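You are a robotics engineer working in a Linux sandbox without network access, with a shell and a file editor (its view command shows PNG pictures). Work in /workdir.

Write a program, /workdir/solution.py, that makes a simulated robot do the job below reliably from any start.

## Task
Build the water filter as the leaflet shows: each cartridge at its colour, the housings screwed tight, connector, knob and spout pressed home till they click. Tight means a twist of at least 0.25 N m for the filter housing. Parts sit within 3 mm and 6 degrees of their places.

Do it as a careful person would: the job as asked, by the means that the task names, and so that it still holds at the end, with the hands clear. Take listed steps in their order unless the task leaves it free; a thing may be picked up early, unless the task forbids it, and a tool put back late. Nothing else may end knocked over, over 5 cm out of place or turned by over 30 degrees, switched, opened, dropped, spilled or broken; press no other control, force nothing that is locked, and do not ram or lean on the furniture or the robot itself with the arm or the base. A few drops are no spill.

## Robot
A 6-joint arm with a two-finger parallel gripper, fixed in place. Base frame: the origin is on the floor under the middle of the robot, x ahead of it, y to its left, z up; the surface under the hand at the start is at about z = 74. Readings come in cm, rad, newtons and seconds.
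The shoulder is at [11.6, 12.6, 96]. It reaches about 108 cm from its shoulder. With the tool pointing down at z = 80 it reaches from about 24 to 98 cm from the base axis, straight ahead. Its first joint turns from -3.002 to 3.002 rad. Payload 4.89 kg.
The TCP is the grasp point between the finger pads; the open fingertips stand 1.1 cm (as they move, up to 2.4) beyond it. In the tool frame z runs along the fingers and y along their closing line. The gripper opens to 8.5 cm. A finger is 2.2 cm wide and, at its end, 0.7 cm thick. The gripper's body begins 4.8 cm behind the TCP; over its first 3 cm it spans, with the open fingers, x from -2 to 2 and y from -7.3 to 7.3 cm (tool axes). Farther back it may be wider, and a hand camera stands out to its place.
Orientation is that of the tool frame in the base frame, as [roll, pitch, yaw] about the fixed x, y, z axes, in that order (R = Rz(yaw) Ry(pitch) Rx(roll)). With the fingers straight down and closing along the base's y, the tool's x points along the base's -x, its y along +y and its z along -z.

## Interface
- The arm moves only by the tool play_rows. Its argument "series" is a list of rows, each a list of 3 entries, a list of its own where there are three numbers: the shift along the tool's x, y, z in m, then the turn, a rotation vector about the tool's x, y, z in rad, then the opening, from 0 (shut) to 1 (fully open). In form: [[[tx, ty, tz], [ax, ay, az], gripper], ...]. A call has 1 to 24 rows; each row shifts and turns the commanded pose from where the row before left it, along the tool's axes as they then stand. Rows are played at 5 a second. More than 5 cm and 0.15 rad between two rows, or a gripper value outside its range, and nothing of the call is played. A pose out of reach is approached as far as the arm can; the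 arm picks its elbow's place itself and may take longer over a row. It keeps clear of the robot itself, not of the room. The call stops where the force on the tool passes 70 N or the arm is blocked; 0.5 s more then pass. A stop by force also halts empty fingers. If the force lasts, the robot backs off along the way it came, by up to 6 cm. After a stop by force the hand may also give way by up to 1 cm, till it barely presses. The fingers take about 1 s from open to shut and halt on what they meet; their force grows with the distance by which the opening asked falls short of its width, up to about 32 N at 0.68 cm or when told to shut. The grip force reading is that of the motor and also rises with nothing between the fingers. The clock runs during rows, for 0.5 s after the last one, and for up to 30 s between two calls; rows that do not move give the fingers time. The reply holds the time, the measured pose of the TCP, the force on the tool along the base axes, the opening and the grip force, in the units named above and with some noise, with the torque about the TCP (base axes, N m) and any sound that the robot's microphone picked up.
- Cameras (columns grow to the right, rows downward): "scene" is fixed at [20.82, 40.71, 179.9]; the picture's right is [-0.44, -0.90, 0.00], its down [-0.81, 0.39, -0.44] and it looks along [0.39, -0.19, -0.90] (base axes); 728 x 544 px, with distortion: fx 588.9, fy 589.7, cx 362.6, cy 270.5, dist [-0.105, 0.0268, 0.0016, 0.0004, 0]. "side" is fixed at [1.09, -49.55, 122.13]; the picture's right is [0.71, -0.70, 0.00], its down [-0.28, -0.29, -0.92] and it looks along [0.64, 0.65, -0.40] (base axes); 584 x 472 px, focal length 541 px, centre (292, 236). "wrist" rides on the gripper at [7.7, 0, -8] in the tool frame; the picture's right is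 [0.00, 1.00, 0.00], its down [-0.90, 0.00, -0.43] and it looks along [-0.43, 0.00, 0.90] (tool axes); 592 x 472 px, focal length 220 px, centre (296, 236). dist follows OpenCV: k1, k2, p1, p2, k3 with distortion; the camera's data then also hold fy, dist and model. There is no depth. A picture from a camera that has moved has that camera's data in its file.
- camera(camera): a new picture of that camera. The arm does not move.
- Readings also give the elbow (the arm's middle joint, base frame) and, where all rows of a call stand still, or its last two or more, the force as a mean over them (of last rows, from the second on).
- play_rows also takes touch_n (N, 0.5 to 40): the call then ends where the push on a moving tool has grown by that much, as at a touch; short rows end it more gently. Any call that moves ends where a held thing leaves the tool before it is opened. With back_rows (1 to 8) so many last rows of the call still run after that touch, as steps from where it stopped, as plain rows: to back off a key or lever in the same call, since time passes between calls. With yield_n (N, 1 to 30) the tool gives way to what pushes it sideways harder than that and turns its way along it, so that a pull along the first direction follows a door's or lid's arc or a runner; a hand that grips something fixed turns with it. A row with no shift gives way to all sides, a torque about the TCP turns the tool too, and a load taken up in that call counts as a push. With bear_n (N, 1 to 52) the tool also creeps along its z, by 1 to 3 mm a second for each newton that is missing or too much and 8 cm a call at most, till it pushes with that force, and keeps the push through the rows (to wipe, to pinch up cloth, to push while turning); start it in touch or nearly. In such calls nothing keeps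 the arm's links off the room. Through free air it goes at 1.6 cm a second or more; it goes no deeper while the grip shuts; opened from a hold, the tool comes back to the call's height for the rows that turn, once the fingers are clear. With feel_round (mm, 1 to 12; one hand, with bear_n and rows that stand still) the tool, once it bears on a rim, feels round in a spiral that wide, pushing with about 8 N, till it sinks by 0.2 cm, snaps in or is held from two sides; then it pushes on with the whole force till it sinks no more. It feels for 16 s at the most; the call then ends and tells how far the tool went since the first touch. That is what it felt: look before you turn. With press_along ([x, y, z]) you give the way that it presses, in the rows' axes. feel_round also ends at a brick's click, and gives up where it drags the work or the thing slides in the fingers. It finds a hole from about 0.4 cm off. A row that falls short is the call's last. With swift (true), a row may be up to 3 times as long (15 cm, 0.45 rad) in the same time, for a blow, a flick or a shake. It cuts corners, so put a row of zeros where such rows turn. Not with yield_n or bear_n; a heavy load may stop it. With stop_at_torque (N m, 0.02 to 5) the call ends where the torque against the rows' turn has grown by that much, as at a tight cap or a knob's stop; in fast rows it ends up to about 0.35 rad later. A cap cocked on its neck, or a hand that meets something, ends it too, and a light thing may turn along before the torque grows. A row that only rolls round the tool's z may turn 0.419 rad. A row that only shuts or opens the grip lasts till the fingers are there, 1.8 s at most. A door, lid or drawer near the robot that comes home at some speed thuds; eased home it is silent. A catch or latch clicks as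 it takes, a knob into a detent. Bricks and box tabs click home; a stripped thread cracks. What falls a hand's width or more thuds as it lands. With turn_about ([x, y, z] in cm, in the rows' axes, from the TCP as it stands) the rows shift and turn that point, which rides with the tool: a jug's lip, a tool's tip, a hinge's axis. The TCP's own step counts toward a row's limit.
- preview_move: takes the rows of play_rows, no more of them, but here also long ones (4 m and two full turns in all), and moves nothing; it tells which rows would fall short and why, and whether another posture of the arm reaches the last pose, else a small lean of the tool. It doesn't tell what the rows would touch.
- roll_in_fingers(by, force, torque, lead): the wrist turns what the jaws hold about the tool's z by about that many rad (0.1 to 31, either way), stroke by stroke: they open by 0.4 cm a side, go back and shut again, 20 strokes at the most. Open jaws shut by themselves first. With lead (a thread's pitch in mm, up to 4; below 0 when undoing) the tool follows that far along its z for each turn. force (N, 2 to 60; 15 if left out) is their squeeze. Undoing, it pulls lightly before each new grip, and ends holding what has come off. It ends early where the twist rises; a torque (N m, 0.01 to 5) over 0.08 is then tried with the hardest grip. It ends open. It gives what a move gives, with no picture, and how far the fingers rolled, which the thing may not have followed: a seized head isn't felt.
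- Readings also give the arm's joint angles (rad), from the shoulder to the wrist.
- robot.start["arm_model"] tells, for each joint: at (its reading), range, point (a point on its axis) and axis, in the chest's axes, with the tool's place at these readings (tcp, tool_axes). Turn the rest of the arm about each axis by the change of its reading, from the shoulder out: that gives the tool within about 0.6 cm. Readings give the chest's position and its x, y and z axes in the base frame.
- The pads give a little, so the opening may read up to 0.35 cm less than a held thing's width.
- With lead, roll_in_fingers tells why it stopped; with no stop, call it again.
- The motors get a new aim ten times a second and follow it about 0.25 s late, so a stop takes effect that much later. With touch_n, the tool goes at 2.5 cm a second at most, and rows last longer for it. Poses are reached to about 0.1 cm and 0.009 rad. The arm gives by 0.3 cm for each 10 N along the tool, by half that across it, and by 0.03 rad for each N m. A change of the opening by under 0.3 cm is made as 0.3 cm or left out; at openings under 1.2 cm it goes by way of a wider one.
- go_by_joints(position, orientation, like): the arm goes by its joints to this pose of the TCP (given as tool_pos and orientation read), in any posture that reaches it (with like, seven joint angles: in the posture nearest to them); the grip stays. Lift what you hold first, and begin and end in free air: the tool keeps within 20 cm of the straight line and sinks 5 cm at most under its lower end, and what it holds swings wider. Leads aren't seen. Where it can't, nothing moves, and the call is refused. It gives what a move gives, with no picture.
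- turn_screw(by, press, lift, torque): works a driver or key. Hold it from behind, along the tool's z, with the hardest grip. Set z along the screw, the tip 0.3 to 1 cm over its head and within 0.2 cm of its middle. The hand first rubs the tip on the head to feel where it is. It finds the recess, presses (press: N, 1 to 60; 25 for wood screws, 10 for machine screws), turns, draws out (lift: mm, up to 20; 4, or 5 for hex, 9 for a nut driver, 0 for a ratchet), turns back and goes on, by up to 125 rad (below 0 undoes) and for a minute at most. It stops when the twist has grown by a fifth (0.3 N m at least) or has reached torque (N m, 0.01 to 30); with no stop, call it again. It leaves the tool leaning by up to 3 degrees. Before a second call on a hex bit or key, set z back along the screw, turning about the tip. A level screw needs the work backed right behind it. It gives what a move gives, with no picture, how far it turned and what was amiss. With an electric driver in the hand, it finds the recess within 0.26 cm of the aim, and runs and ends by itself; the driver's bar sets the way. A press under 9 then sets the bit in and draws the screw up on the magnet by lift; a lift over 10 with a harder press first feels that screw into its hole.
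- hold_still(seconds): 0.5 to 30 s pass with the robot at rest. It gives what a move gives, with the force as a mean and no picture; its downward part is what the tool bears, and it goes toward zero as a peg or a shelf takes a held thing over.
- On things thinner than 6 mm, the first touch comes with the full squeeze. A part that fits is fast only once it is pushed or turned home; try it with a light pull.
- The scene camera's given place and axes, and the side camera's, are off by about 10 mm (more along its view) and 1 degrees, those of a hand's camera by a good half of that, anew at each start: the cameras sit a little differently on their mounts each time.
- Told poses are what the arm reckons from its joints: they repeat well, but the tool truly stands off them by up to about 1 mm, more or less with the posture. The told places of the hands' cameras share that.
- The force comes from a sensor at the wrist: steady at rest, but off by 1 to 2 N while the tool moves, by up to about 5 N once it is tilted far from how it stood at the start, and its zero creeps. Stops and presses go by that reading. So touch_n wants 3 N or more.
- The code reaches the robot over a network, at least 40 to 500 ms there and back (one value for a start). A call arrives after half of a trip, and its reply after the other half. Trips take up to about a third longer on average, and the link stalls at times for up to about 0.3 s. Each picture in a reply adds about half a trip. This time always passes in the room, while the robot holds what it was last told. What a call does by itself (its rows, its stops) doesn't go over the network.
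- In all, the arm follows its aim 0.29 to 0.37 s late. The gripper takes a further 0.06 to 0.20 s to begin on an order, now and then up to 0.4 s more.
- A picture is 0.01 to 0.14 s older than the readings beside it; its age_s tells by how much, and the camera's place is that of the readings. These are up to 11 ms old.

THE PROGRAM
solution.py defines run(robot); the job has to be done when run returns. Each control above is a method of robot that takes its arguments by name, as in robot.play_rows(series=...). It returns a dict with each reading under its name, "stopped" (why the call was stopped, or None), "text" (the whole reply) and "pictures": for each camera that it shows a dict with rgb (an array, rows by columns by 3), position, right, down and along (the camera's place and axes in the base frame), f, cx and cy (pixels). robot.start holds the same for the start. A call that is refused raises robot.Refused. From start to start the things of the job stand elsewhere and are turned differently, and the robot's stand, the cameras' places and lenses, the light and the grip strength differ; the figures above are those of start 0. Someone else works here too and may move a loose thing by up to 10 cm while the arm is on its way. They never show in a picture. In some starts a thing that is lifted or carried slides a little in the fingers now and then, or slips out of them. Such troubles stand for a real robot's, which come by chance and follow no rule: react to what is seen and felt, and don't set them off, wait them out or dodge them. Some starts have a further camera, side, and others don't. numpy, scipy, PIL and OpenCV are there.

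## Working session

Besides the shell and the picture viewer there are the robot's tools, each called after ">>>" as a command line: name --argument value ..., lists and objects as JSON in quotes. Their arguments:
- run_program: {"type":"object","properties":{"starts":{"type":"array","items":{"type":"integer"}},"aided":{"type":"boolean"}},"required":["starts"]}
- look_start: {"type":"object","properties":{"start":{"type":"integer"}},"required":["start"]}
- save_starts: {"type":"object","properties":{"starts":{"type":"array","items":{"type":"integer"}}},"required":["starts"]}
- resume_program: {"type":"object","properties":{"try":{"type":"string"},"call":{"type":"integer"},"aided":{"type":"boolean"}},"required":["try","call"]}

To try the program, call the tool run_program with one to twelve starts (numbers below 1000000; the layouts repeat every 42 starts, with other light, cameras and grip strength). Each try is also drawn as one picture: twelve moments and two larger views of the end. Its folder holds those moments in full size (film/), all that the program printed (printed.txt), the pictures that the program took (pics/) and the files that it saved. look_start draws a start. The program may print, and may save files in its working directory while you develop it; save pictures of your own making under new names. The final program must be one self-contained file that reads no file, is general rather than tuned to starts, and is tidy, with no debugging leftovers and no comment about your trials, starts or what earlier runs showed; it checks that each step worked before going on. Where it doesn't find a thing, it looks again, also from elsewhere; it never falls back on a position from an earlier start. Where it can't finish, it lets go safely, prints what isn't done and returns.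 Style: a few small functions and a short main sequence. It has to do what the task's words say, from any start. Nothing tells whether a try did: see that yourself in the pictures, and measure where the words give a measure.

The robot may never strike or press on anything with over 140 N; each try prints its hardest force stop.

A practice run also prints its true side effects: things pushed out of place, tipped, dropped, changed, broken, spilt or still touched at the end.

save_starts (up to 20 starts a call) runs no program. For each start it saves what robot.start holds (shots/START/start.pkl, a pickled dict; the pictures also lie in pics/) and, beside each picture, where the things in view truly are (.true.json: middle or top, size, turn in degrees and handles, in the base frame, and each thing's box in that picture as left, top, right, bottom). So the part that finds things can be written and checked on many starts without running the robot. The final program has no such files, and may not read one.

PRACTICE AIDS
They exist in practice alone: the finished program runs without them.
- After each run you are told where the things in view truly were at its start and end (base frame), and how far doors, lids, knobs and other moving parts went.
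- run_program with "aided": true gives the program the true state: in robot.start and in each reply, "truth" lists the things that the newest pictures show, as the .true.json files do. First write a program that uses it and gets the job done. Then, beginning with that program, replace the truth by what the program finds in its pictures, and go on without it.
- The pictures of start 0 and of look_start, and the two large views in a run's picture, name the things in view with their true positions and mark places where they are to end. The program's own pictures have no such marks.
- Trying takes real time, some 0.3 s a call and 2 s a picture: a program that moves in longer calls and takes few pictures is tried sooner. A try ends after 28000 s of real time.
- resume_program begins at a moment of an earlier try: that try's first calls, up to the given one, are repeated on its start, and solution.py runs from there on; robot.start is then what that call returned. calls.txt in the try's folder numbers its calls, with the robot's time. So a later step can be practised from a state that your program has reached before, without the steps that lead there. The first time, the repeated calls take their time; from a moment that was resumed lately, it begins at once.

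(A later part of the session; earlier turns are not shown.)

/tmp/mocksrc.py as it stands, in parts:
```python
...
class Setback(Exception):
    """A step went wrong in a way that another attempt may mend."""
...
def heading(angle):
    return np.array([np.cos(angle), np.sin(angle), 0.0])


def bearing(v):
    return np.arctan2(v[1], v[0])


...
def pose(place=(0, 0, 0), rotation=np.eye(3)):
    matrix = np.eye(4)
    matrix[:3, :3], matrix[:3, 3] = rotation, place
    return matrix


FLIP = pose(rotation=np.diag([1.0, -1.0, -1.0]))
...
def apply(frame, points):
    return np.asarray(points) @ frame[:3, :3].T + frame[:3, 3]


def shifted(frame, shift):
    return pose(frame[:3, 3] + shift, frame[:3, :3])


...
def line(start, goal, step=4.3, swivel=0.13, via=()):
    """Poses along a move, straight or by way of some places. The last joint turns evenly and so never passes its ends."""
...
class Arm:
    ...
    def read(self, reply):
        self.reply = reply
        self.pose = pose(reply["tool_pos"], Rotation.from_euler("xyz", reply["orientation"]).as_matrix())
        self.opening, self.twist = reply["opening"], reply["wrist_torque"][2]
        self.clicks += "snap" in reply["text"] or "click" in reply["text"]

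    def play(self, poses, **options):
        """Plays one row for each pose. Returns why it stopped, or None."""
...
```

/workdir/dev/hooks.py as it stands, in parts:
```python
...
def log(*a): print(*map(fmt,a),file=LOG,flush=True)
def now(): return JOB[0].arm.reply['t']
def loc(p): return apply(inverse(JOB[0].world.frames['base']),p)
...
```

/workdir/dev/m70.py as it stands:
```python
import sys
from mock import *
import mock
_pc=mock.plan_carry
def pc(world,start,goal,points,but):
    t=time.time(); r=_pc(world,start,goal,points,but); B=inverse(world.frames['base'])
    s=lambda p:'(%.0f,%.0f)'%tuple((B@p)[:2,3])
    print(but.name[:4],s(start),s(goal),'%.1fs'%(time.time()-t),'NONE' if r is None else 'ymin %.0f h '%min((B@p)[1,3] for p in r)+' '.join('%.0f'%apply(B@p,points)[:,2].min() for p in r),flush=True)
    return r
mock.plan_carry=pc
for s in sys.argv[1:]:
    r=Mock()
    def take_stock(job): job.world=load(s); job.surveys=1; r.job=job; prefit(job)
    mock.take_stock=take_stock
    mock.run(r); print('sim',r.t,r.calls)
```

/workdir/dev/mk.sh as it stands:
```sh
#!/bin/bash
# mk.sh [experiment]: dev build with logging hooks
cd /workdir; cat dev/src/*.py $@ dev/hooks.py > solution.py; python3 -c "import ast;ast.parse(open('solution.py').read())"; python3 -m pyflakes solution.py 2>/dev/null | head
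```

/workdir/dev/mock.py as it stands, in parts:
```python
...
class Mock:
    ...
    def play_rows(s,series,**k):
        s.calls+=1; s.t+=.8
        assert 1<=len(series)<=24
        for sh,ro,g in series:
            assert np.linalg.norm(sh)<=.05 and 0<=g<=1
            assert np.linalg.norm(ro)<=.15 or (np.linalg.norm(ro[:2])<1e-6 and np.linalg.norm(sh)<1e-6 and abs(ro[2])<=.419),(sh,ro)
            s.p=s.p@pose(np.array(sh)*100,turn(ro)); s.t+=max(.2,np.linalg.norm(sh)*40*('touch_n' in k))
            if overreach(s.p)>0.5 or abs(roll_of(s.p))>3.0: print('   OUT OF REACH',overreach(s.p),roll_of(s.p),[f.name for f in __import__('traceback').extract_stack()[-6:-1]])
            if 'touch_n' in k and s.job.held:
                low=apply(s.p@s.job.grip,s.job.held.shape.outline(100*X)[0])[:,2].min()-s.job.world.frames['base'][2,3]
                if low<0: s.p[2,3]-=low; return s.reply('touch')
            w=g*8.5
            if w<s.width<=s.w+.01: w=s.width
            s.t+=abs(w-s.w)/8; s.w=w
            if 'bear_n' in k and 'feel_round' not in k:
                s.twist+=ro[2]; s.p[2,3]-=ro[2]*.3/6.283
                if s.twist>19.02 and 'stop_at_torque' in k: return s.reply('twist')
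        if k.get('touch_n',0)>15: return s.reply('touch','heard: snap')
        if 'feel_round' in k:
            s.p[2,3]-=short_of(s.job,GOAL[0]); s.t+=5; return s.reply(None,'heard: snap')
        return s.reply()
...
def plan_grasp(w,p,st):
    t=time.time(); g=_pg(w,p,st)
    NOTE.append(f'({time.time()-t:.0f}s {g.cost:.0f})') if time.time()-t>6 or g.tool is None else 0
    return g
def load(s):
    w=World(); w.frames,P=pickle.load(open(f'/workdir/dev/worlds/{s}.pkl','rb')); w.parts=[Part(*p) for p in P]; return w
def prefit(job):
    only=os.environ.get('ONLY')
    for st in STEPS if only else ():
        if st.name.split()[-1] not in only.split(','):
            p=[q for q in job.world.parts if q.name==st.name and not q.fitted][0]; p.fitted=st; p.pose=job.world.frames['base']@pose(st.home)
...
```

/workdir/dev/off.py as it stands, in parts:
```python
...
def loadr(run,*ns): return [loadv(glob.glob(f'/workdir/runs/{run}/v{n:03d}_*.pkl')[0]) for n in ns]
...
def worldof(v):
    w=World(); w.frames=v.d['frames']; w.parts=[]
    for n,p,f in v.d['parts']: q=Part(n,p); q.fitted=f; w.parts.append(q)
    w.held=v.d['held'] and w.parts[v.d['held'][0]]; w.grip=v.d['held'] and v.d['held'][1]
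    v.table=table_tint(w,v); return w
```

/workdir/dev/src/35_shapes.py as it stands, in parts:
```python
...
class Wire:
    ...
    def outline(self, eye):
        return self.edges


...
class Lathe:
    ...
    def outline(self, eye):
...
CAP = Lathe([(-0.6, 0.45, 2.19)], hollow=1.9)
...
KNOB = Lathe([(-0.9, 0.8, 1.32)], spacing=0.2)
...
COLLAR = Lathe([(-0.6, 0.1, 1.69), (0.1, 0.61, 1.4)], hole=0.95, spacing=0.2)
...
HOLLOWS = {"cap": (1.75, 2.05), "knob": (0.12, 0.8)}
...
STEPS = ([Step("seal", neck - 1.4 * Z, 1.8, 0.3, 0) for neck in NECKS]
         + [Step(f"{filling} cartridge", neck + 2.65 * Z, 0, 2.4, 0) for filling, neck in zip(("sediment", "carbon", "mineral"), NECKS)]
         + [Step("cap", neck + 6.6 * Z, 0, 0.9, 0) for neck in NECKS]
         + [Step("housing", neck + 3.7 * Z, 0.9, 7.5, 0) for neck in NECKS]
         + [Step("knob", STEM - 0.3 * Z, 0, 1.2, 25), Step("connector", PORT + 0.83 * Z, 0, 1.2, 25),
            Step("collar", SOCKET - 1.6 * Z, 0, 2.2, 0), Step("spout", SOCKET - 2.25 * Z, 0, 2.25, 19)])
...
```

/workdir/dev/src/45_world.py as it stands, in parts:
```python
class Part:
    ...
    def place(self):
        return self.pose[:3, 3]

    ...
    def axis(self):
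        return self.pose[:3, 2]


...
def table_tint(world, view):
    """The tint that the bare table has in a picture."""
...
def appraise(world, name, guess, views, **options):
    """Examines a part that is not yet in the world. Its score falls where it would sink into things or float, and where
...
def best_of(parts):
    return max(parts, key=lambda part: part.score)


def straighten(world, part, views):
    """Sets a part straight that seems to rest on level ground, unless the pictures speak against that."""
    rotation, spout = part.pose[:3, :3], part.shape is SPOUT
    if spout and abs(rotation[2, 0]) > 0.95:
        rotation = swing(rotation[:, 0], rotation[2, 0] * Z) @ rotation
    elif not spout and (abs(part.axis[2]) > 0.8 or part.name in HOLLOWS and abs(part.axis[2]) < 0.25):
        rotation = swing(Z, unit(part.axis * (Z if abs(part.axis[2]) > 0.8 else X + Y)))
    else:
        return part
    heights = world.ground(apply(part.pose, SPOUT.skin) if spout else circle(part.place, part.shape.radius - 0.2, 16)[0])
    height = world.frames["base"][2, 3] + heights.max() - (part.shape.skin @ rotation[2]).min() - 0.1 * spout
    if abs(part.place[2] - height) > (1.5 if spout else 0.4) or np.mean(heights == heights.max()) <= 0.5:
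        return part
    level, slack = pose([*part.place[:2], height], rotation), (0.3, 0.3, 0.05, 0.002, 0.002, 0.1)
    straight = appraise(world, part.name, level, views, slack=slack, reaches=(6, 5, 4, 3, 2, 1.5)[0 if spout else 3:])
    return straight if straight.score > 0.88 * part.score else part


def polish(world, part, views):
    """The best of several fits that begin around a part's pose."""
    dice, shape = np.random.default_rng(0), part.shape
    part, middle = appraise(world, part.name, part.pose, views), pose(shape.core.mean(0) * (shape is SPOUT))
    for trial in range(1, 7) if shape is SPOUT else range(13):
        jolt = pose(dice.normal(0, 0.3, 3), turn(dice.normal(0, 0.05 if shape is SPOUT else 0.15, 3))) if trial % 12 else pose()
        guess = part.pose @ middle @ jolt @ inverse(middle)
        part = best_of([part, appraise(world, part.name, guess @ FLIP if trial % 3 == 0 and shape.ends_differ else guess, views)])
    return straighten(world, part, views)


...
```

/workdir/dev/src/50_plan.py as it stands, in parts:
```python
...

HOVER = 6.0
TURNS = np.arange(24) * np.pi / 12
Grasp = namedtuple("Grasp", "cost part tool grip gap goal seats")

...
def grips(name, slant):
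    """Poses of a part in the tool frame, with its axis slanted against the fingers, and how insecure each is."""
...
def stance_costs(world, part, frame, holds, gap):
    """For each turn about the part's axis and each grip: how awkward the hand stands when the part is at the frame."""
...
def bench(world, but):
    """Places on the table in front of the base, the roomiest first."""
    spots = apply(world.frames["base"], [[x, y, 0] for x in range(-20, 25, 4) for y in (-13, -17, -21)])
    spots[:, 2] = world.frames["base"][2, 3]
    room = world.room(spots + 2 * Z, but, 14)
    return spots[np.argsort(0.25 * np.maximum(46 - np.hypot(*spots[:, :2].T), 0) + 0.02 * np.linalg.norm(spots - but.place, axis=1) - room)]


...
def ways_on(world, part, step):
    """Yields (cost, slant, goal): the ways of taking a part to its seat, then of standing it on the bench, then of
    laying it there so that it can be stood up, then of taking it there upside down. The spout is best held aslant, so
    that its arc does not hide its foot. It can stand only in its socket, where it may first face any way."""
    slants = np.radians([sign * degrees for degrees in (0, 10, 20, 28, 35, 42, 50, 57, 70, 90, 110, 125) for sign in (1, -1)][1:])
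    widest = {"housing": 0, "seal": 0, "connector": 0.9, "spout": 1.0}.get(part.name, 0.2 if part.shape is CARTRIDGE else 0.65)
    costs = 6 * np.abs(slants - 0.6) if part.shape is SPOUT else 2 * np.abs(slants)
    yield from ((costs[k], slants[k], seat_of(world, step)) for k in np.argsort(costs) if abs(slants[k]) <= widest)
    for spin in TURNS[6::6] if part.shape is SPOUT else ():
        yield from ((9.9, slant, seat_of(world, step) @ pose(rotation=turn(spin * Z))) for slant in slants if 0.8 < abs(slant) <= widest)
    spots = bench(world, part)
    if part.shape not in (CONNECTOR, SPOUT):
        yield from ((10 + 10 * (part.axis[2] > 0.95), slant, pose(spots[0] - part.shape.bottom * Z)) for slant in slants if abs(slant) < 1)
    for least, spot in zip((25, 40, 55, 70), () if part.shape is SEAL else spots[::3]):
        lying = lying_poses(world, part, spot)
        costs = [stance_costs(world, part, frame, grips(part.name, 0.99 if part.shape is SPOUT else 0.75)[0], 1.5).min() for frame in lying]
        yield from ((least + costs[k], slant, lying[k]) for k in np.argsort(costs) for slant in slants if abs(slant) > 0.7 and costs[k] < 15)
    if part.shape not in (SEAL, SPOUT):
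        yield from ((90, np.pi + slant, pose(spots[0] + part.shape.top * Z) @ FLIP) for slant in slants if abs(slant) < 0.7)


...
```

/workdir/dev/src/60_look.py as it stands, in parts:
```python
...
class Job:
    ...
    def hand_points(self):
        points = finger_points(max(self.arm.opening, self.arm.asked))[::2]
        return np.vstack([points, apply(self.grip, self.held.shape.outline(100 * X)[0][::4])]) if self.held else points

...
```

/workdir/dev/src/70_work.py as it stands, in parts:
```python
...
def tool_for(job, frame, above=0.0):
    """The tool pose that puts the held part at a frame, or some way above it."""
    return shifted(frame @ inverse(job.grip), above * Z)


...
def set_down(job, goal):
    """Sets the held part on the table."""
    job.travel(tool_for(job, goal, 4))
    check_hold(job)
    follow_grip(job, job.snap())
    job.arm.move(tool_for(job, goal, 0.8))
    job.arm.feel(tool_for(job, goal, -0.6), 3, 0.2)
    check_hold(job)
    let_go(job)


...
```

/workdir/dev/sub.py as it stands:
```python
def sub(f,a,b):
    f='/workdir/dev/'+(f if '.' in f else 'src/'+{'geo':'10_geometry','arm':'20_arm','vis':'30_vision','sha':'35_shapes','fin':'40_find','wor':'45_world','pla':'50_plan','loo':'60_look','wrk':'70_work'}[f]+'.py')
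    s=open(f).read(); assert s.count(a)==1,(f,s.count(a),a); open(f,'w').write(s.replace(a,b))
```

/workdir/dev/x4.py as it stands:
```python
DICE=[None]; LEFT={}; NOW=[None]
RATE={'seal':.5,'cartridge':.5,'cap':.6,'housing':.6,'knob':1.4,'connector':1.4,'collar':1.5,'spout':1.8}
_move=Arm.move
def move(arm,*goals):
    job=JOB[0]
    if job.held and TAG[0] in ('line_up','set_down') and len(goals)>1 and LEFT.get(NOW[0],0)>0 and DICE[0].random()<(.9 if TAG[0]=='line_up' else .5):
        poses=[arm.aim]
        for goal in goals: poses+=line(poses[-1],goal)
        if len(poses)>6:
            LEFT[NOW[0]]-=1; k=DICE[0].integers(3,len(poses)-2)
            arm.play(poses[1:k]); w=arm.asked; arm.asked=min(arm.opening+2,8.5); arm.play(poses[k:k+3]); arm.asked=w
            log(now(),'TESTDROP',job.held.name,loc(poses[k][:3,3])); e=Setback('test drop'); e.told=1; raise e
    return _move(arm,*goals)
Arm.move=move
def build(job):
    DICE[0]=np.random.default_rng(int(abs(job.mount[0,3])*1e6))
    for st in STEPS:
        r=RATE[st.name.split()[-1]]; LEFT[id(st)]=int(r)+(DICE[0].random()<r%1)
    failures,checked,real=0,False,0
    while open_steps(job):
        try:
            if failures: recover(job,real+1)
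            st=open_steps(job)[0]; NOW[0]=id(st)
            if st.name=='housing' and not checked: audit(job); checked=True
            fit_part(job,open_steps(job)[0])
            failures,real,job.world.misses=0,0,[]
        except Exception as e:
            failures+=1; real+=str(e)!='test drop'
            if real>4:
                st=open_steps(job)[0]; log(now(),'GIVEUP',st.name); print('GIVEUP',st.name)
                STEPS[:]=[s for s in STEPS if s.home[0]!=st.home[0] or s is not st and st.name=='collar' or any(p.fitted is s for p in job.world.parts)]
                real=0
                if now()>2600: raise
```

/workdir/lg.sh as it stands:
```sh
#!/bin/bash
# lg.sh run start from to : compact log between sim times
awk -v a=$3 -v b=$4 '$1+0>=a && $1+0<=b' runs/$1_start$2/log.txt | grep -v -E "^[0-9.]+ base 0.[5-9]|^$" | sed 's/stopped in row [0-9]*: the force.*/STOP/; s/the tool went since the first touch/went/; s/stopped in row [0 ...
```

View /workdir/pics/a.png

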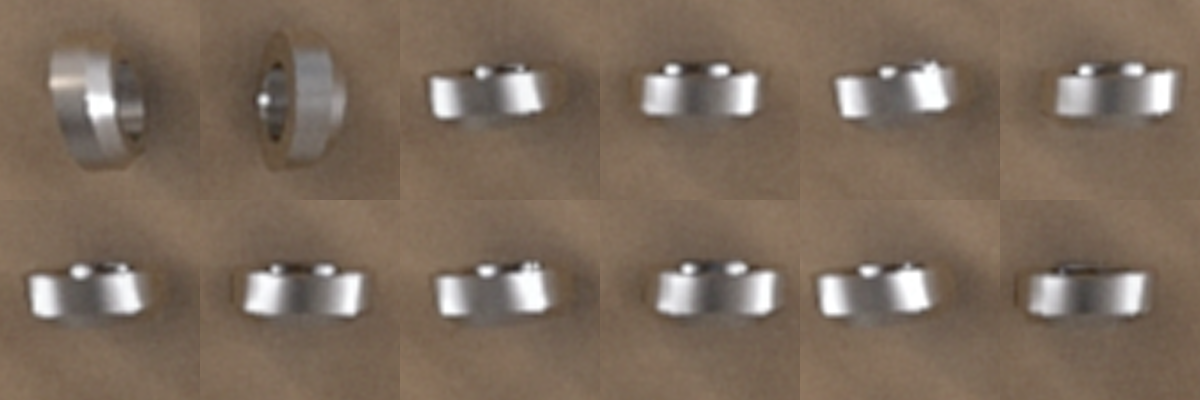

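```bash
cd /workdir/dev; cat > m76.py <<'EOF'
from off import *
run='019_start56'
for n in (234,242):
    V=loadr(run,n-1,n); w=worldof(V[1]); B=w.frames['base']
    for v in V: v.table=table_tint(w,v)
    part=[p for p in w.parts if p.name=='collar'][0]; w.parts.remove(part); s=polish(w,part,V); w.parts.append(s)
    print(part.place,np.hypot(*part.place[:2]),part.axis,s.axis)
    for name,f in (('laid',part.pose),('seen',s.pose)):
        print(name,[(d,round(stance_costs(w,s,f,grips('collar',np.radians(d))[0],1.5).min(),1)) for d in (35,-35,43,-43,50,-50,57,-57,70,-70)])
    sp=bench(w,s); print(sp[:3]); print('put',[(d,round(stance_costs(w,s,pose(sp[0]+.6*Z),grips('collar',np.radians(d))[0],.8).min(),1)) for d in (35,-35,43,-43,50,-50,57,-57)])
EOF
python3 m76.py
```

```text
[37.465 28.725 75.618] 47.209409398026025 [ 0.709  0.705 -0.001] [0.706 0.699 0.113]
laid [(35, np.float64(3.2)), (-35, np.float64(inf)), (43, np.float64(2.0)), (-43, np.float64(4.1)), (50, np.float64(1.5)), (-50, np.float64(2.8)), (57, np.float64(1.0)), (-57, np.float64(2.1)), (70, np.float64(0.4)), (-70, np.float64(1.4))]
seen [(35, np.float64(2.2)), (-35, np.float64(inf)), (43, np.float64(1.5)), (-43, np.float64(2.8)), (50, np.float64(1.0)), (-50, np.float64(2.0)), (57, np.float64(0.7)), (-57, np.float64(1.6)), (70, np.float64(0.2)), (-70, np.float64(1.1))]
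[[37.491 28.753 73.987]
 [37.761 32.744 73.987]
 [37.221 24.762 73.987]]
put [(35, np.float64(inf)), (-35, np.float64(inf)), (43, np.float64(inf)), (-43, np.float64(inf)), (50, np.float64(inf)), (-50, np.float64(inf)), (57, np.float64(inf)), (-57, np.float64(inf))]
[37.468 28.744 75.613] 47.22383974550152 [ 0.706  0.708 -0.001] [0.721 0.684 0.113]
laid [(35, np.float64(3.2)), (-35, np.float64(inf)), (43, np.float64(2.0)), (-43, np.float64(4.1)), (50, np.float64(1.5)), (-50, np.float64(2.8)), (57, np.float64(1.0)), (-57, np.float64(2.1)), (70, np.float64(0.4)), (-70, np.float64(1.4))]
seen [(35, np.float64(2.2)), (-35, np.float64(inf)), (43, np.float64(1.5)), (-43, np.float64(2.9)), (50, np.float64(1.0)), (-50, np.float64(2.1)), (57, np.float64(0.6)), (-57, np.float64(1.7)), (70, np.float64(0.2)), (-70, np.float64(1.1))]
[[37.491 28.753 73.987]
 [37.761 32.744 73.987]
 [37.221 24.762 73.987]]
put [(35, np.float64(inf)), (-35, np.float64(inf)), (43, np.float64(inf)), (-43, np.float64(inf)), (50, np.float64(inf)), (-50, np.float64(inf)), (57, np.float64(inf)), (-57, np.float64(inf))]
```

```bash
cd /workdir/dev; cat > e7.py <<'EOF'
from sub import sub
sub('pla','''    return spots[np.argsort(0.25 * np.maximum(46 - np.hypot(*spots[:, :2].T), 0) + 0.02 * np.linalg.norm(spots - but.place, axis=1) - room)]''',
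'''    cramped = np.maximum(46 - np.hypot(*spots[:, :2].T), 0) ** 2 / 4
    return spots[np.argsort(cramped + 0.02 * np.linalg.norm(spots - but.place, axis=1) - room)]''')
sub('pla','''        yield from ((10 + 10 * (part.axis[2] > 0.95), slant, pose(spots[0] - part.shape.bottom * Z)) for slant in slants if abs(slant) < 1)''',
'''        standing = pose(spots[part.snags % 4] + (SETTLING - part.shape.bottom) * Z)
        yield from ((10 + 10 * (part.axis[2] > 0.95), slant, standing) for slant in slants if abs(slant) < 1)''')
sub('pla','pose(spots[0] + part.shape.top * Z) @ FLIP)','pose(spots[0] + (SETTLING + part.shape.top) * Z) @ FLIP)')
sub('pla','HOVER = 6.0\n','HOVER = 6.0\nSETTLING = 0.4  # How far a flat part may have to fall where the fingers reach the table before it.\n')
sub('wrk','tool_for(job, goal, -0.6), 3, 0.2)','tool_for(job, goal, -SETTLING - 0.5), 3, 0.2)')
sub('wor','''        part = best_of([part, appraise(world, part.name, guess @ FLIP if trial % 3 == 0 and shape.ends_differ else guess, views)])''',
'''        flipped = trial % 3 == 0 and shape.ends_differ and (shape is not COLLAR or abs(part.axis[2]) > 0.3)
        part = best_of([part, appraise(world, part.name, guess @ FLIP if flipped else guess, views)])''')
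sub('wor','''    """The best of several fits that begin around a part's pose."""''','''    """The best of several fits that begin around a part's pose, either way round. A collar on its rim mirrors too much for that."""''')
sub('wor','part.name in HOLLOWS and abs(part.axis[2]) < 0.25):','part.shape in (CAP, KNOB, COLLAR) and abs(part.axis[2]) < 0.25):')
EOF
python3 e7.py; cd ..; ./lg.sh 019 57 1100 1700 135 | grep -v "^[0-9.]* \(recover\|audit\|refind_base\|search_near\|survey\)$\|SITS s\|SITS c.*idge\|inhand\|^    " | head -60
```

```text
1108.30 picked w 4.31 f 37.10 [0.07 0.00 -0.05]
1110.50 set_down
1130.60 #192 inspect cap True 0.82 [-15.97 -20.96 2.21] moved [-0.08 0.02 -0.00] err[0.07 0.04 -0.03] t90/90
1130.60 grasp 2 s cost 8.02 slant -35.00 lean 56.38 gap 1.50 seats True roll 0.21
1143.20 picked w 4.40 f 36.30 [-0.02 0.00 0.02]
1157.50 inserted short 0.15 [-0.01 -0.02]
1160.30 #196 SITS cap 0.83 [0.02 -0.02 0.09] deg 0.50 err[-0.04 0.01 -0.06] t0/0
1160.30 DONE cap err[-0.04 0.01 -0.06] t0/0 
1164.90 #198 SITS cap 0.88 [0.05 0.04 0.10] deg 1.72 err[-0.07 -0.11 -0.08] t0/0
1164.90 #198 SITS cap 0.79 [-0.01 0.11 0.06] deg 1.07 err[-0.06 -0.12 -0.07] t0/0
1164.90 #198 SITS cap 0.83 [0.02 0.03 -0.03] deg 1.03 err[-0.03 -0.03 -0.07] t0/0
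1169.10 #200 inspect housing True 0.64 [26.64 5.11 5.85] moved [0.03 -0.03 -0.07] err[-0.04 -0.03 -0.10] t0/0
1169.10 grasp 1 s cost 1.93 slant -0.00 lean 0.01 gap 1.50 seats True roll 0.16
1178.00 picked w 5.33 f 36.80 [0.03 0.00 -0.00]
1184.30 SLID line_up housing [-1.84 -8.65 7.40] tilt 29 / 0.36 w 7.35 down [0.00 0.00 1.00]
1184.30 TESTDROP housing [-7.01 0.62 25.36]
1195.00 #205 found housing 0.57 [-2.52 2.07 14.18] err[0.01 0.02 -0.09] t27/29
1195.00 missing [] cpu 213
1229.30 #207 SITS cap 0.85 [0.05 0.03 0.11] deg 2.59 err[-0.06 -0.14 -0.04] t0/0
1229.30 #207 SITS NOT cap 0.00 [0.00 0.00 0.00] deg 0.00 err[-0.03 -0.04 -0.04] t0/0
1234.30 #209 SITS NOT cap 0.00 [0.00 0.00 0.00] deg 0.00 err[-0.03 -0.04 -0.04] t0/0
1234.30 #209 SITS cap 0.80 [0.03 0.03 0.00] deg 0.34 err[-0.03 -0.04 -0.03] t0/0
1253.70 missing ['cap'] cpu 236
1253.70 #215 inspect cap False 0.88 [-2.70 0.00 11.00] moved [0.00 0.00 0.00] err[-0.03 -0.04 -0.04] t0/0
1253.70 SETBACK find_loose the cap was not found
1275.60 search_everywhere
1297.10 #225 found housing 0.70 [34.24 3.35 5.97] err[-0.06 -0.11 0.07] t0/0
1297.10 #225 found housing 0.67 [41.80 1.71 6.00] err[-0.12 -0.10 0.10] t1/0
1297.10 #225 found knob 0.85 [27.47 -4.33 1.87] 
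1297.10 #225 found connector 0.86 [22.73 -17.41 1.10] err[0.03 0.06 0.14] t94/90
1297.10 #225 found collar 0.75 [35.40 17.12 0.56] err[0.05 -0.12 -0.01] t0/0
1297.10 #225 found spout 0.56 [40.07 -7.43 0.90] err[-0.03 -0.00 -0.22] t4/4
1297.10 missing ['housing', 'cap'] cpu 264
1332.10 #229 found housing 0.48 [1.47 17.88 9.63] err[4.00 15.82 -4.60] t88/29
1332.10 missing ['cap'] cpu 309
1370.80 missing ['cap'] cpu 326
1397.70 missing ['cap'] cpu 341
1397.70 SETBACK find_loose the cap was not found
1416.40 search_everywhere
1438.20 #247 found housing 0.66 [34.26 3.38 5.86] err[-0.04 -0.08 -0.04] t1/0
1438.20 #247 found housing 0.61 [41.83 1.71 5.89] err[-0.09 -0.10 -0.01] t0/0
1438.20 #247 found housing 0.39 [-6.20 -2.36 7.86] err[-3.67 -4.42 -6.37] t6/29
1438.20 #247 found knob 0.88 [27.49 -4.34 1.87] 
1438.20 #247 found connector 0.87 [22.76 -17.42 1.04] err[0.07 0.05 0.09] t91/90
1438.20 #247 found collar 0.78 [35.32 17.13 0.65] err[-0.02 -0.11 0.08] t1/0
1438.20 #247 found spout 0.49 [40.17 -7.58 0.96] err[-0.04 -0.11 -0.14] t4/4
1438.20 missing ['cap'] cpu 366
1470.50 missing ['cap'] cpu 381
1494.60 missing ['cap'] cpu 394
1516.60 missing ['cap'] cpu 412
1516.60 SETBACK find_loose the cap was not found
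1537.90 search_everywhere
1561.20 #269 found housing 0.66 [34.23 3.37 5.91] err[-0.07 -0.09 0.01] t1/0
1561.20 #269 found housing 0.61 [41.85 1.74 5.86] err[-0.07 -0.06 -0.04] t0/0
1561.20 #269 found knob 0.82 [27.49 -4.32 2.03] 
1561.20 #269 found connector 0.86 [22.77 -17.40 1.10] err[0.07 0.07 0.14] t91/90
1561.20 #269 found collar 0.74 [35.35 17.15 0.58] err[0.00 -0.09 0.01] t0/0
1561.20 #269 found spout 0.57 [40.05 -7.45 0.95] err[-0.06 -0.04 -0.18] t4/4
1561.20 missing ['housing', 'cap'] cpu 440
1599.30 #273 found housing 0.45 [15.45 4.06 7.67] err[-18.85 0.60 1.76] t5/0
```

```bash
cd /workdir; ./lg.sh 019 58 1980 2300 135 | grep -v "^[0-9.]* \(recover\|audit\|refind_base\|search_near\|survey\)$\|SITS s\|SITS c.*idge\|inhand\|^    " | head -30; echo; ./lg.sh 019 74 1270 1600 135 | grep -v "^[0-9.]* \(recover\|audit\|refind_base\|search_near\|survey\)$\|SITS s\|SITS c.*idge\|inhand\|^    " | head -36
```

```text
1999.10 #280 inspect knob True 0.85 [28.83 6.66 1.98] moved [0.01 -0.02 0.17] 
1999.10 grasp 2 s cost 0.63 slant -0.00 lean 0.00 gap 1.50 seats True roll 0.10
2011.30 picked w 2.76 f 37.10 [0.01 0.00 -0.03]
2017.20 TESTDROP knob [19.16 0.31 15.14]
2029.90 #285 found knob 0.71 [20.74 1.13 1.43] 
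2029.90 #285 found connector 0.75 [21.78 3.63 1.38] err[0.17 -0.01 0.18] t64/69
2029.90 missing ['housing'] cpu 771
2065.70 #287 SITS cap 0.82 [-0.00 -0.01 0.03] deg 0.90 err[0.02 -0.02 -0.09] t0/0
2071.60 #289 inspect knob True 0.67 [20.52 1.07 1.68] moved [-0.03 0.15 0.22] 
2071.60 grasp 3 s cost inf
2081.30 #291 inspect knob True 0.69 [20.41 1.04 1.51] moved [-0.02 0.12 -0.17] 
2081.30 grasp 4 s cost inf
2081.30 nudge
2081.30 nudgeplan [20.21 3.26 2.06] [0.33 -3.48 -0.15] lean 17.19
2107.90 #293 inspect knob True 0.79 [21.18 -1.53 1.93] moved [-0.53 -0.53 0.42] 
2107.90 grasp 4 s cost 32.20 slant -90.00 lean 8.68 gap 0.80 seats False roll -0.45
2121.30 SETBACK pick the knob did not come between the fingers
2130.00 #296 inspect knob True 0.55 [21.32 -1.48 1.69] moved [0.04 -0.14 -0.24] 
2130.00 grasp 3 s cost 32.51 slant -90.00 lean 6.74 gap 0.80 seats False roll -0.32
2142.00 SETBACK pick the knob has something in the way of the fingers
2161.50 missing ['housing', 'knob'] cpu 835
2161.50 #303 inspect knob False 0.55 [21.32 -1.48 1.69] moved [0.00 0.00 0.00] 
2161.50 SETBACK find_loose the knob was not found
2195.50 search_everywhere
2220.80 #313 found knob 0.53 [21.30 -1.65 1.50] 
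2220.80 #313 found connector 0.77 [21.65 3.61 1.22] err[0.12 -0.02 -0.01] t67/69
2220.80 #313 found collar 0.62 [29.32 24.73 0.67] err[-0.06 -0.03 -0.09] t0/0
2220.80 #313 found spout 0.73 [41.73 7.42 0.98] err[-0.01 -0.00 -0.28] t3/4
2220.80 missing ['housing'] cpu 860
2250.60 #315 inspect knob True 0.58 [21.24 -1.53 1.42] moved [0.12 0.05 -0.08] 

1271.20 #178 inspect collar True 0.83 [39.49 -18.65 0.60] moved [-0.00 -0.02 0.00] err[-0.05 -0.02 0.02] t0/0
1271.20 grasp 3 s cost 1.69 slant 0.00 lean 0.00 gap 1.50 seats True roll -0.19
1282.50 picked w 3.28 f 38.80 [-0.00 0.00 0.03]
1289.90 SLID line_up collar [8.85 -1.20 11.48] tilt 90 / 0.11 w 5.26 down [-0.01 -0.00 1.00]
1289.90 TESTDROP collar [16.97 -2.08 15.02]
1302.70 #183 found collar 0.47 [5.63 0.05 3.92] err[-13.53 3.98 2.25] t151/90
1302.70 missing ['housing'] cpu 388
1342.30 #187 inspect collar True 0.47 [5.41 -0.26 4.30] moved [-0.25 0.20 0.47] err[-13.75 3.72 2.72] t160/90
1342.30 grasp 10 s cost 97.35 slant 145.00 lean 22.25 gap 1.50 seats False roll 1.16
1367.00 SETBACK pick the collar did not come between the fingers
1376.50 #190 inspect collar True 0.34 [5.33 -0.04 4.24] moved [0.22 0.09 -0.07] err[-13.83 3.94 2.65] t163/90
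1376.50 grasp 10 s cost inf
1376.50 nudge
1376.50 nudgeplan [4.04 -0.12 5.05] [-1.83 -2.98 -0.15] lean 17.19
1407.50 #192 inspect collar True 0.36 [5.75 0.06 4.68] moved [1.93 -1.47 0.45] err[-13.41 4.03 3.10] t149/90
1407.50 grasp 3 s cost 31.41 slant -125.00 lean 24.38 gap 1.50 seats False roll 0.46
1422.60 SETBACK pick the collar did not come between the fingers
1431.60 #195 inspect collar True 0.40 [6.71 3.18 5.49] moved [3.15 -0.88 0.80] err[-12.44 7.16 3.90] t63/90
1431.60 grasp 5 s cost inf
1431.60 nudge
1431.60 nudgeplan [6.76 4.94 6.04] [-0.10 -3.50 -0.15] lean 0.00
1460.20 #197 inspect collar True 0.41 [6.58 3.45 5.17] moved [2.36 0.14 -0.31] err[-12.57 7.43 3.59] t67/90
1460.20 grasp 5 s cost inf
1460.20 nudge
1460.20 nudgeplan [9.14 3.43 6.25] [-3.50 0.10 -0.15] lean 0.00
1483.70 #199 inspect collar True 0.37 [2.24 3.92 4.30] moved [0.35 2.26 -0.87] err[-16.92 7.90 2.72] t105/90
1483.70 grasp 3 s cost 32.34 slant 125.00 lean 29.24 gap 1.50 seats False roll 0.34
1500.70 SETBACK pick the collar did not come between the fingers
1509.10 #202 inspect collar True 0.36 [3.52 1.01 5.97] moved [-2.87 -1.36 1.67] err[-15.64 4.99 4.39] t85/90
1509.10 grasp 4 s cost 28.45 slant 90.00 lean 9.04 gap 1.50 seats False roll 2.05
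1527.60 SETBACK pick the collar did not come between the fingers
1538.00 #205 inspect collar True 0.36 [1.22 1.27 4.49] moved [0.19 2.31 -1.48] err[-17.94 5.24 2.90] t114/90
1538.00 grasp 3 s cost 29.74 slant -90.00 lean 28.25 gap 1.50 seats False roll 1.04
1554.70 SETBACK pick the collar did not come between the fingers
1554.70 GIVEUP collar
1563.10 #208 inspect spout True 0.55 [40.51 -0.63 0.80] moved [-0.01 -0.03 0.10] err[-0.03 -0.06 -0.20] t4/4
```

```bash
cd /workdir/dev; python3 - <<'EOF'
from sub import sub
s=open('x4.py').read()
a=s.index('def move(arm'); b=s.index('Arm.move=move')
s=s[:a]+'''def move(arm,*goals,**kw):
    job=JOB[0]
    if job.held and TAG[0] in ('line_up','set_down') and len(goals)>2 and LEFT.get(NOW[0],0)>0 and DICE[0].random()<(.9 if TAG[0]=='line_up' else .4):
        poses=[arm.aim]
        for goal in goals:
            if not np.allclose(goal,poses[-1],atol=1e-3): poses+=line(poses[-1],goal)
        if len(poses)>4:
            LEFT[NOW[0]]-=1; k=DICE[0].integers(2,len(poses)-1)
            if job.held.name=='seal' and TAG[0]=='line_up' and DICE[0].random()<.6:
                poses=poses+[shifted(poses[-1],DICE[0].uniform(.7,2)*heading(DICE[0].uniform(0,6.28))-2*Z)]*5; k=len(poses)-3
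            if arm.play(poses[1:k]): raise Setback('cut short before the test drop')
            w=arm.asked; arm.asked=min(arm.opening+2,8.5); arm.play(poses[k:k+3]); arm.asked=w
            log(now(),'TESTDROP',job.held.name,loc(poses[k][:3,3])); e=Setback('test drop'); e.told=1; raise e
    return _move(arm,*goals,**kw)
'''+s[b:]
s=s.replace("RATE={'seal':.5,'cartridge':.5,'cap':.6,'housing':.6,'knob':1.4,'connector':1.4,'collar':1.5,'spout':1.8}","RATE={'seal':.7,'cartridge':.45,'cap':.5,'housing':.5,'knob':.8,'connector':.7,'collar':1.0,'spout':1.3}")
s=s.replace("if now()>2600: raise","if now()>2000: raise")
open('x4.py','w').write(s)
EOF
(timeout 570 python3 mock.py 0 1 2 3 4 5 > /tmp/a.txt 2>&1 &  timeout 570 python3 mock.py 6 7 8 9 10 11 > /tmp/b.txt 2>&1; wait); cat /tmp/a.txt /tmp/b.txt | cut -c1-260
```

```text
The filter is built.
0 sim 852 calls 354 pics 110 cpu 54 carb:up c16 b-50 l40 | mine:up c16 b-50 l40 | (9s 3) | (8s 3) | conn:lie c27 b-90 l2 | conn:seat c8 b-42 l48 | spou:seat c3 b-28 l32
   SETBACK fit_part carbon cartridge the carbon cartridge could not be taken the right way up
   SETBACK fit_part carbon cartridge the carbon cartridge could not be taken the right way up
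   SETBACK set_down carbon cartridge a move was cut short (the arm fell short)
1 sim 686 calls 303 pics 103 cpu 46 carb:lie c30 b-90 l26 | carb:lie c29 b-90 l0 | carb:lie c29 b-90 l0 | carb:lie c29 b-90 l0 | carb:lie c29 b-90 l0 | carb:lie c29 b-90 l0 | carb:lie c29 b-90 l0 | carb:lie c29 b-90 l0 | carb:lie c29 b-90 l0 | carb:lie c30 b-9
The filter is built.
2 sim 865 calls 357 pics 110 cpu 47 carb:up c19 b-50 l40n | (7s 3) | hous:up c16 b-57 l36 | conn:lie c28 b90 l3 | conn:seat c9 b-42 l48 | (6s 5) | coll:seat c5 b-10 l18 | spou:seat c3 b-28 l32
The filter is built.
3 sim 815 calls 334 pics 102 cpu 45 mine:up c16 b-50 l41 | (7s 3) | (7s 3) | conn:seat c14 b-50 l42n | coll:seat c5 b-10 l18 | spou:seat c3 b-28 l32
The filter is built.
4 sim 843 calls 355 pics 110 cpu 45 sedi:up c17 b50 l44 | mine:up c21 b-20 l20 | (8s 3) | conn:lie c27 b-90 l12 | conn:seat c8 b-42 l48 | coll:seat c4 b-10 l10 | spou:seat c3 b-28 l32
The filter is built.
5 sim 835 calls 353 pics 110 cpu 50 mine:up c21 b-20 l20 | (6s 3) | (8s 3) | hous:up c15 b50 l41 | conn:lie c30 b110 l22 | conn:seat c9 b-42 l48 | spou:seat c3 b-28 l32
The filter is built.
6 sim 927 calls 381 pics 118 cpu 58 (7s 3) | (9s 4) | cap:seat c4 b10 l10 | (6s 3) | hous:up c16 b-50 l42 | hous:up c17 b-57 l37 | hous:lie c29 b-90 l6 | hous:up c15 b-42 l48 | conn:lie c27 b-90 l4 | conn:seat c8 b-42 l48 | (6s 5) | coll:seat c5 b0 l25 | spou:
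The filter is built.
7 sim 888 calls 370 pics 114 cpu 55 mine:up c21 b-20 l20 | (8s 3) | (9s 4) | hous:lie c29 b-90 l4 | hous:up c15 b-42 l48 | conn:lie c28 b90 l12 | conn:seat c9 b-42 l48 | coll:seat c4 b-0 l0 | spou:seat c3 b-28 l32
The filter is built.
8 sim 834 calls 346 pics 106 cpu 42 cap:seat c5 b10 l10 | hous:lie c29 b-90 l4 | hous:up c15 b-42 l48 | conn:seat c11 b-50 l45 | spou:seat c3 b-28 l32
The filter is built.
9 sim 911 calls 379 pics 118 cpu 46 sedi:up c21 b-20 l20 | hous:up c14 b42 l42 | hous:lie c30 b90 l12 | hous:up c14 b-35 l55 | conn:lie c31 b90 l20 | conn:seat c8 b-42 l48 | spou:seat c3 b-28 l32
The filter is built.
10 sim 853 calls 359 pics 110 cpu 50 (7s 3) | (8s 3) | cap:seat c6 b-28 l29 | hous:up c18 b-50 l41 | hous:up c15 b-50 l44 | conn:lie c27 b-90 l6 | conn:seat c8 b-42 l48 | coll:seat c5 b20 l16 | spou:seat c3 b-28 l32
The filter is built.
11 sim 829 calls 347 pics 106 cpu 46 (6s 3) | hous:up c15 b50 l41 | hous:up c17 b-50 l41 | conn:seat c9 b-42 l51 | spou:seat c3 b-28 l32
```

```bash
cd /workdir/dev; cat > m77.py <<'EOF'
from mock import *
import mock
w=load(1); B=w.frames['base']; print(B[:3,3],np.degrees(bearing(B[:3,0])))
for st in STEPS[:4]:
    p=[q for q in w.parts if q.name==st.name and not q.fitted][0]; p.fitted=st; p.pose=B@pose(st.home)
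part=[q for q in w.parts if q.name=='carbon cartridge'][0]
for it in range(2):
    g=plan_grasp(w,part,STEPS[4]); print(g.cost,g.goal[:3,3],g.goal[:3,2]); part.pose=g.goal
    sp=bench(w,part); print(sp[:4],np.hypot(*sp[:4,:2].T))
    for f in (part.pose,part.pose@FLIP): print([(d,round(stance_costs(w,part,f,grips(part.name,np.radians(d))[0],1.5).min(),1)) for d in (35,-35,43,-43,50,-50,57,-57)])
    print('put',[(d,round(stance_costs(w,part,pose(sp[0]+4.65*Z),grips(part.name,np.radians(d))[0],.8).min(),1)) for d in (35,-35,43,-43,50,-50,57,-57)])
EOF
python3 m77.py | sed 's/np.float64//g'
```

```text
[63.81 25.25 73.87] -89.06336873362564
30.378834570036855 [43.07  8.91 75.72] [ 0.71 -0.71  0.  ]
[[43.07  8.91 73.87]
 [43.01 12.91 73.87]
 [47.01 12.97 73.87]
 [47.07  8.97 73.87]] [43.98 44.9  48.76 47.92]
[(35, (3.5)), (-35, (inf)), (43, (2.0)), (-43, (inf)), (50, (1.5)), (-50, (3.0)), (57, (1.0)), (-57, (1.9))]
[(35, (3.7)), (-35, (inf)), (43, (2.7)), (-43, (3.2)), (50, (2.1)), (-50, (1.9)), (57, (1.7)), (-57, (1.3))]
put [(35, (1.3)), (-35, (1.1)), (43, (1.9)), (-43, (1.7)), (50, (2.5)), (-50, (2.3)), (57, (3.2)), (-57, (3.0))]
14.746312959064104 [43.07  8.91 78.52] [0. 0. 1.]
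[[43.07  8.91 73.87]
 [43.01 12.91 73.87]
 [47.01 12.97 73.87]
 [47.07  8.97 73.87]] [43.98 44.9  48.76 47.92]
[(35, (1.3)), (-35, (1.1)), (43, (1.9)), (-43, (1.7)), (50, (2.5)), (-50, (2.3)), (57, (3.2)), (-57, (3.0))]
[(35, (inf)), (-35, (inf)), (43, (inf)), (-43, (inf)), (50, (inf)), (-50, (inf)), (57, (inf)), (-57, (inf))]
put [(35, (1.3)), (-35, (1.1)), (43, (1.9)), (-43, (1.7)), (50, (2.5)), (-50, (2.3)), (57, (3.2)), (-57, (3.0))]
```

```bash
cd /workdir/dev; cat > m78.py <<'EOF'
from mock import *
import mock
_pg=mock.plan_grasp; N=[0]
def pg(w,p,st):
    g=_pg(w,p,st)
    if 'carbon' in p.name:
        print(p.place,p.axis,p.snags,'->',round(g.cost,1),g.goal[:3,3],g.goal[:3,2]); N[0]+=1
        sp=bench(w,p); print('   bench',sp[0],'put',[(d,float(round(stance_costs(w,p,pose(sp[0]+4.65*Z),grips(p.name,np.radians(d))[0],.8).min(),1))) for d in (35,-35,43,-43,50,-50,57,-57)])
        print('   pick',[(d,float(round(stance_costs(w,p,p.pose,grips(p.name,np.radians(d))[0],1.5).min(),1))) for d in (35,-35,43,-43,50,-50,57,-57)])
        if N[0]>2: raise KeyboardInterrupt
    return g
mock.plan_grasp=pg
r=Mock()
def take_stock(job): job.world=load(1); job.surveys=1; r.job=job; prefit(job)
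mock.take_stock=take_stock
try: mock.run(r)
except KeyboardInterrupt: pass
EOF
timeout 200 python3 m78.py
```

```text
[70.67 40.42 75.72] [0.11 0.99 0.  ] 0 -> 30.4 [43.07  8.91 75.72] [ 0.71 -0.71  0.  ]
   bench [43.07  8.91 73.87] put [(35, 1.3), (-35, 1.1), (43, 1.9), (-43, 1.7), (50, 2.5), (-50, 2.3), (57, 3.2), (-57, 3.0)]
   pick [(35, inf), (-35, inf), (43, inf), (-43, inf), (50, inf), (-50, inf), (57, inf), (-57, inf)]
[43.07  8.91 74.82] [ 0.71 -0.71 -0.  ] 0 -> 29.1 [43.07  8.91 75.72] [ 0.71 -0.71  0.  ]
   bench [43.07  8.91 73.87] put [(35, 1.3), (-35, 1.1), (43, 1.9), (-43, 1.7), (50, 2.5), (-50, 2.3), (57, 3.2), (-57, 3.0)]
   pick [(35, inf), (-35, inf), (43, inf), (-43, inf), (50, inf), (-50, inf), (57, inf), (-57, inf)]
[43.07  8.91 74.82] [ 0.71 -0.71 -0.  ] 0 -> 29.1 [43.07  8.91 75.72] [ 0.71 -0.71  0.  ]
   bench [43.07  8.91 73.87] put [(35, 1.3), (-35, 1.1), (43, 1.9), (-43, 1.7), (50, 2.5), (-50, 2.3), (57, 3.2), (-57, 3.0)]
   pick [(35, inf), (-35, inf), (43, inf), (-43, inf), (50, inf), (-50, inf), (57, inf), (-57, inf)]
```

```bash
cd /workdir/dev; python3 - <<'EOF'
from sub import sub
sub('loo','apply(self.grip, self.held.shape.outline(100 * X)[0][::4])','apply(self.grip, self.held.shape.skin)')
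sub('mock.py','s.job.held.shape.outline(100*X)[0])[:,2].min()','s.job.held.shape.skin)[:,2].min()')
EOF
(timeout 570 python3 mock.py 1 3 > /tmp/a.txt 2>&1 &  timeout 570 python3 m70.py 6 > /tmp/b.txt 2>&1; wait); cat /tmp/a.txt /tmp/b.txt | cut -c1-200
```

```text
The filter is built.
1 sim 934 calls 391 pics 122 cpu 65 carb:lie c30 b-90 l26 | carb:up c15 b-42 l48 | mine:up c21 b-20 l20 | (7s 3) | (7s 3) | hous:up c15 b-42 l50 | hous:up c16 b57 l34 | conn:lie c28 b-90 l19 | conn:se
The filter is built.
3 sim 818 calls 335 pics 102 cpu 45 mine:up c16 b-50 l41 | (7s 3) | (7s 3) | conn:seat c14 b-50 l42n | coll:seat c5 b-10 l18 | spou:seat c3 b-28 l32
seal (-23,-6) (-9,1) 0.2s ymin -12 h 5 5 5 5 5 5 5 4 4 5 7 8 10 10 10
seal (-30,-6) (-0,-0) 0.2s ymin -12 h 5 5 5 5 5 5 5 5 5 5 4 4 4 4 4 5 7 8 10 10 10
seal (-37,-6) (8,-1) 0.3s ymin -12 h 5 5 5 5 5 5 5 5 5 5 5 5 5 5 4 4 4 4 5 7 8 10 10 10
sedi (-38,14) (-11,-0) 0.4s ymin -0 h 5 8 11 13 13 13 13 13 13 13 10 10 10 10
carb (-26,7) (-3,-0) 0.3s ymin -12 h 5 5 5 5 5 5 5 5 5 5 5 5 5 4 4 4 4 4 4 7 8 10 10 10
mine (-41,2) (6,-0) 0.4s ymin -12 h 5 5 5 5 5 5 5 5 5 5 5 5 5 5 5 5 5 4 4 4 4 4 4 4 4 4 7 8 10 10 10
cap (-33,1) (-11,-0) 0.3s ymin -0 h 5 5 5 5 8 11 14 16 16 16 16
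cap (-29,17) (-3,1) 0.4s ymin -12 h 16 16 13 10 7 5 5 5 5 5 5 5 5 5 5 5 5 5 4 4 4 4 4 7 10 13 16 16 16 16
cap (-51,-4) (6,-0) 0.4s ymin -12 h 4 4 4 4 4 5 5 5 5 5 5 5 5 5 5 5 5 5 5 4 4 4 4 4 4 4 7 10 13 16 16 16 16
hous (21,10) (-12,-22) 0.5s ymin -22 h 8 8 10 10 9 10 11 13 13 13 13 13 13 13 12 11 8 5 4 4 4 4 4 4 4 4 4 4
hous (-12,-21) (-11,-0) 0.2s ymin -21 h 4 4 4 7 10 13 16 16 16 16 16
hous (34,17) (-12,-22) 0.5s ymin -22 h 19 20 20 20 20 20 20 20 18 15 11 8 4 4 4 4 4 4 4 4 4 4 4 4 4 4 4 4 4 4 4 4 4 4 4 4 4 4
hous (-12,-21) (-3,-0) 0.2s ymin -21 h 4 4 4 4 4 4 5 8 11 14 16 16 16 16
hous (43,25) (-15,-19) 0.7s ymin -19 h 13 13 13 14 17 20 20 20 20 20 20 20 20 19 16 13 10 7 5 5 5 5 4 4 4 4 4 4 4 4 4 4 4 4 4 4 4 4 4 4 4 4
hous (-15,-19) (-12,-22) 0.2s ymin -22 h 4 4 4 4 4 4 4 4 4 4 4 4 4 4 4 4 4 4 4
hous (-12,-21) (6,-0) 0.3s ymin -21 h 4 4 4 4 4 4 4 4 5 8 11 14 16 16 16 16
knob (29,6) (16,-2) 0.2s ymin -2 h 5 5 5 7 7 8 8 8
conn (35,-9) (-12,-21) 0.2s ymin -21 h 4 4 4 4 4 4 4 4 4 4 4 4 4 4 4 4 4 4 4 4 4
conn (-13,-20) (-17,-2) 0.3s ymin -20 h 4 4 4 4 4 4 4 4 4 4 4 4 4 7 10 13 14 16 16 16
coll (42,-5) (12,2) 0.3s ymin -5 h 19 19 19 16 13 10 7 5 6 8 9 12 15 16
spou (42,5) (12,1) 0.3s ymin 1 h 7 7 7 5 5 5 5 5 5 7 7 10 13 13
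The filter is built.
sim 925.2550000000361 381
```

```bash
cd /workdir; dev/mk.sh dev/x4.py; cat dev/drops.py
```

```text
import sys,re,glob,collections
tot=collections.Counter(); bad=collections.Counter(); slow=collections.Counter()
for d in sorted(glob.glob(f'/workdir/runs/{sys.argv[1]}_start*')):
    ev=[]; cur=None
    for l in open(d+'/log.txt'):
        w=l.split()
        if len(w)<2: continue
        if w[1]=='TESTDROP' or (w[1]=='SETBACK' and ('left the tool' in l or 'slipped' in l)):
            if cur: cur['end']='drop'; ev.append(cur)
            cur=dict(t=float(w[0]),name=w[2] if w[1]=='TESTDROP' else '?',n=0,nudge=0,end='',found='')
        elif cur:
            if len(w)>3 and w[2]=='found' and not cur['found']: cur['found']=' '.join(w[3:]); cur['name']=w[3] if cur['name']=='?' else cur['name']
            if w[1]=='SETBACK': cur['n']+=1
            if w[1]=='nudge': cur['nudge']+=1
            if w[1] in('DONE','GIVEUP'): cur['end']=w[1]; cur['dt']=float(w[0])-cur['t']; ev.append(cur); cur=None
    for e in ev:
        k=e['name'][:4]; tot[k]+=1; bad[k]+=e['end']=='GIVEUP'; slow[k]+=e['n']>0
        if e['n'] or e['nudge'] or e['end']=='GIVEUP': print(d[-2:],int(e['t']),e['name'],e['end'],'set',e['n'],'nudge',e['nudge'],e['found'][:90])
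print({k:(tot[k],slow[k],bad[k]) for k in tot})
```

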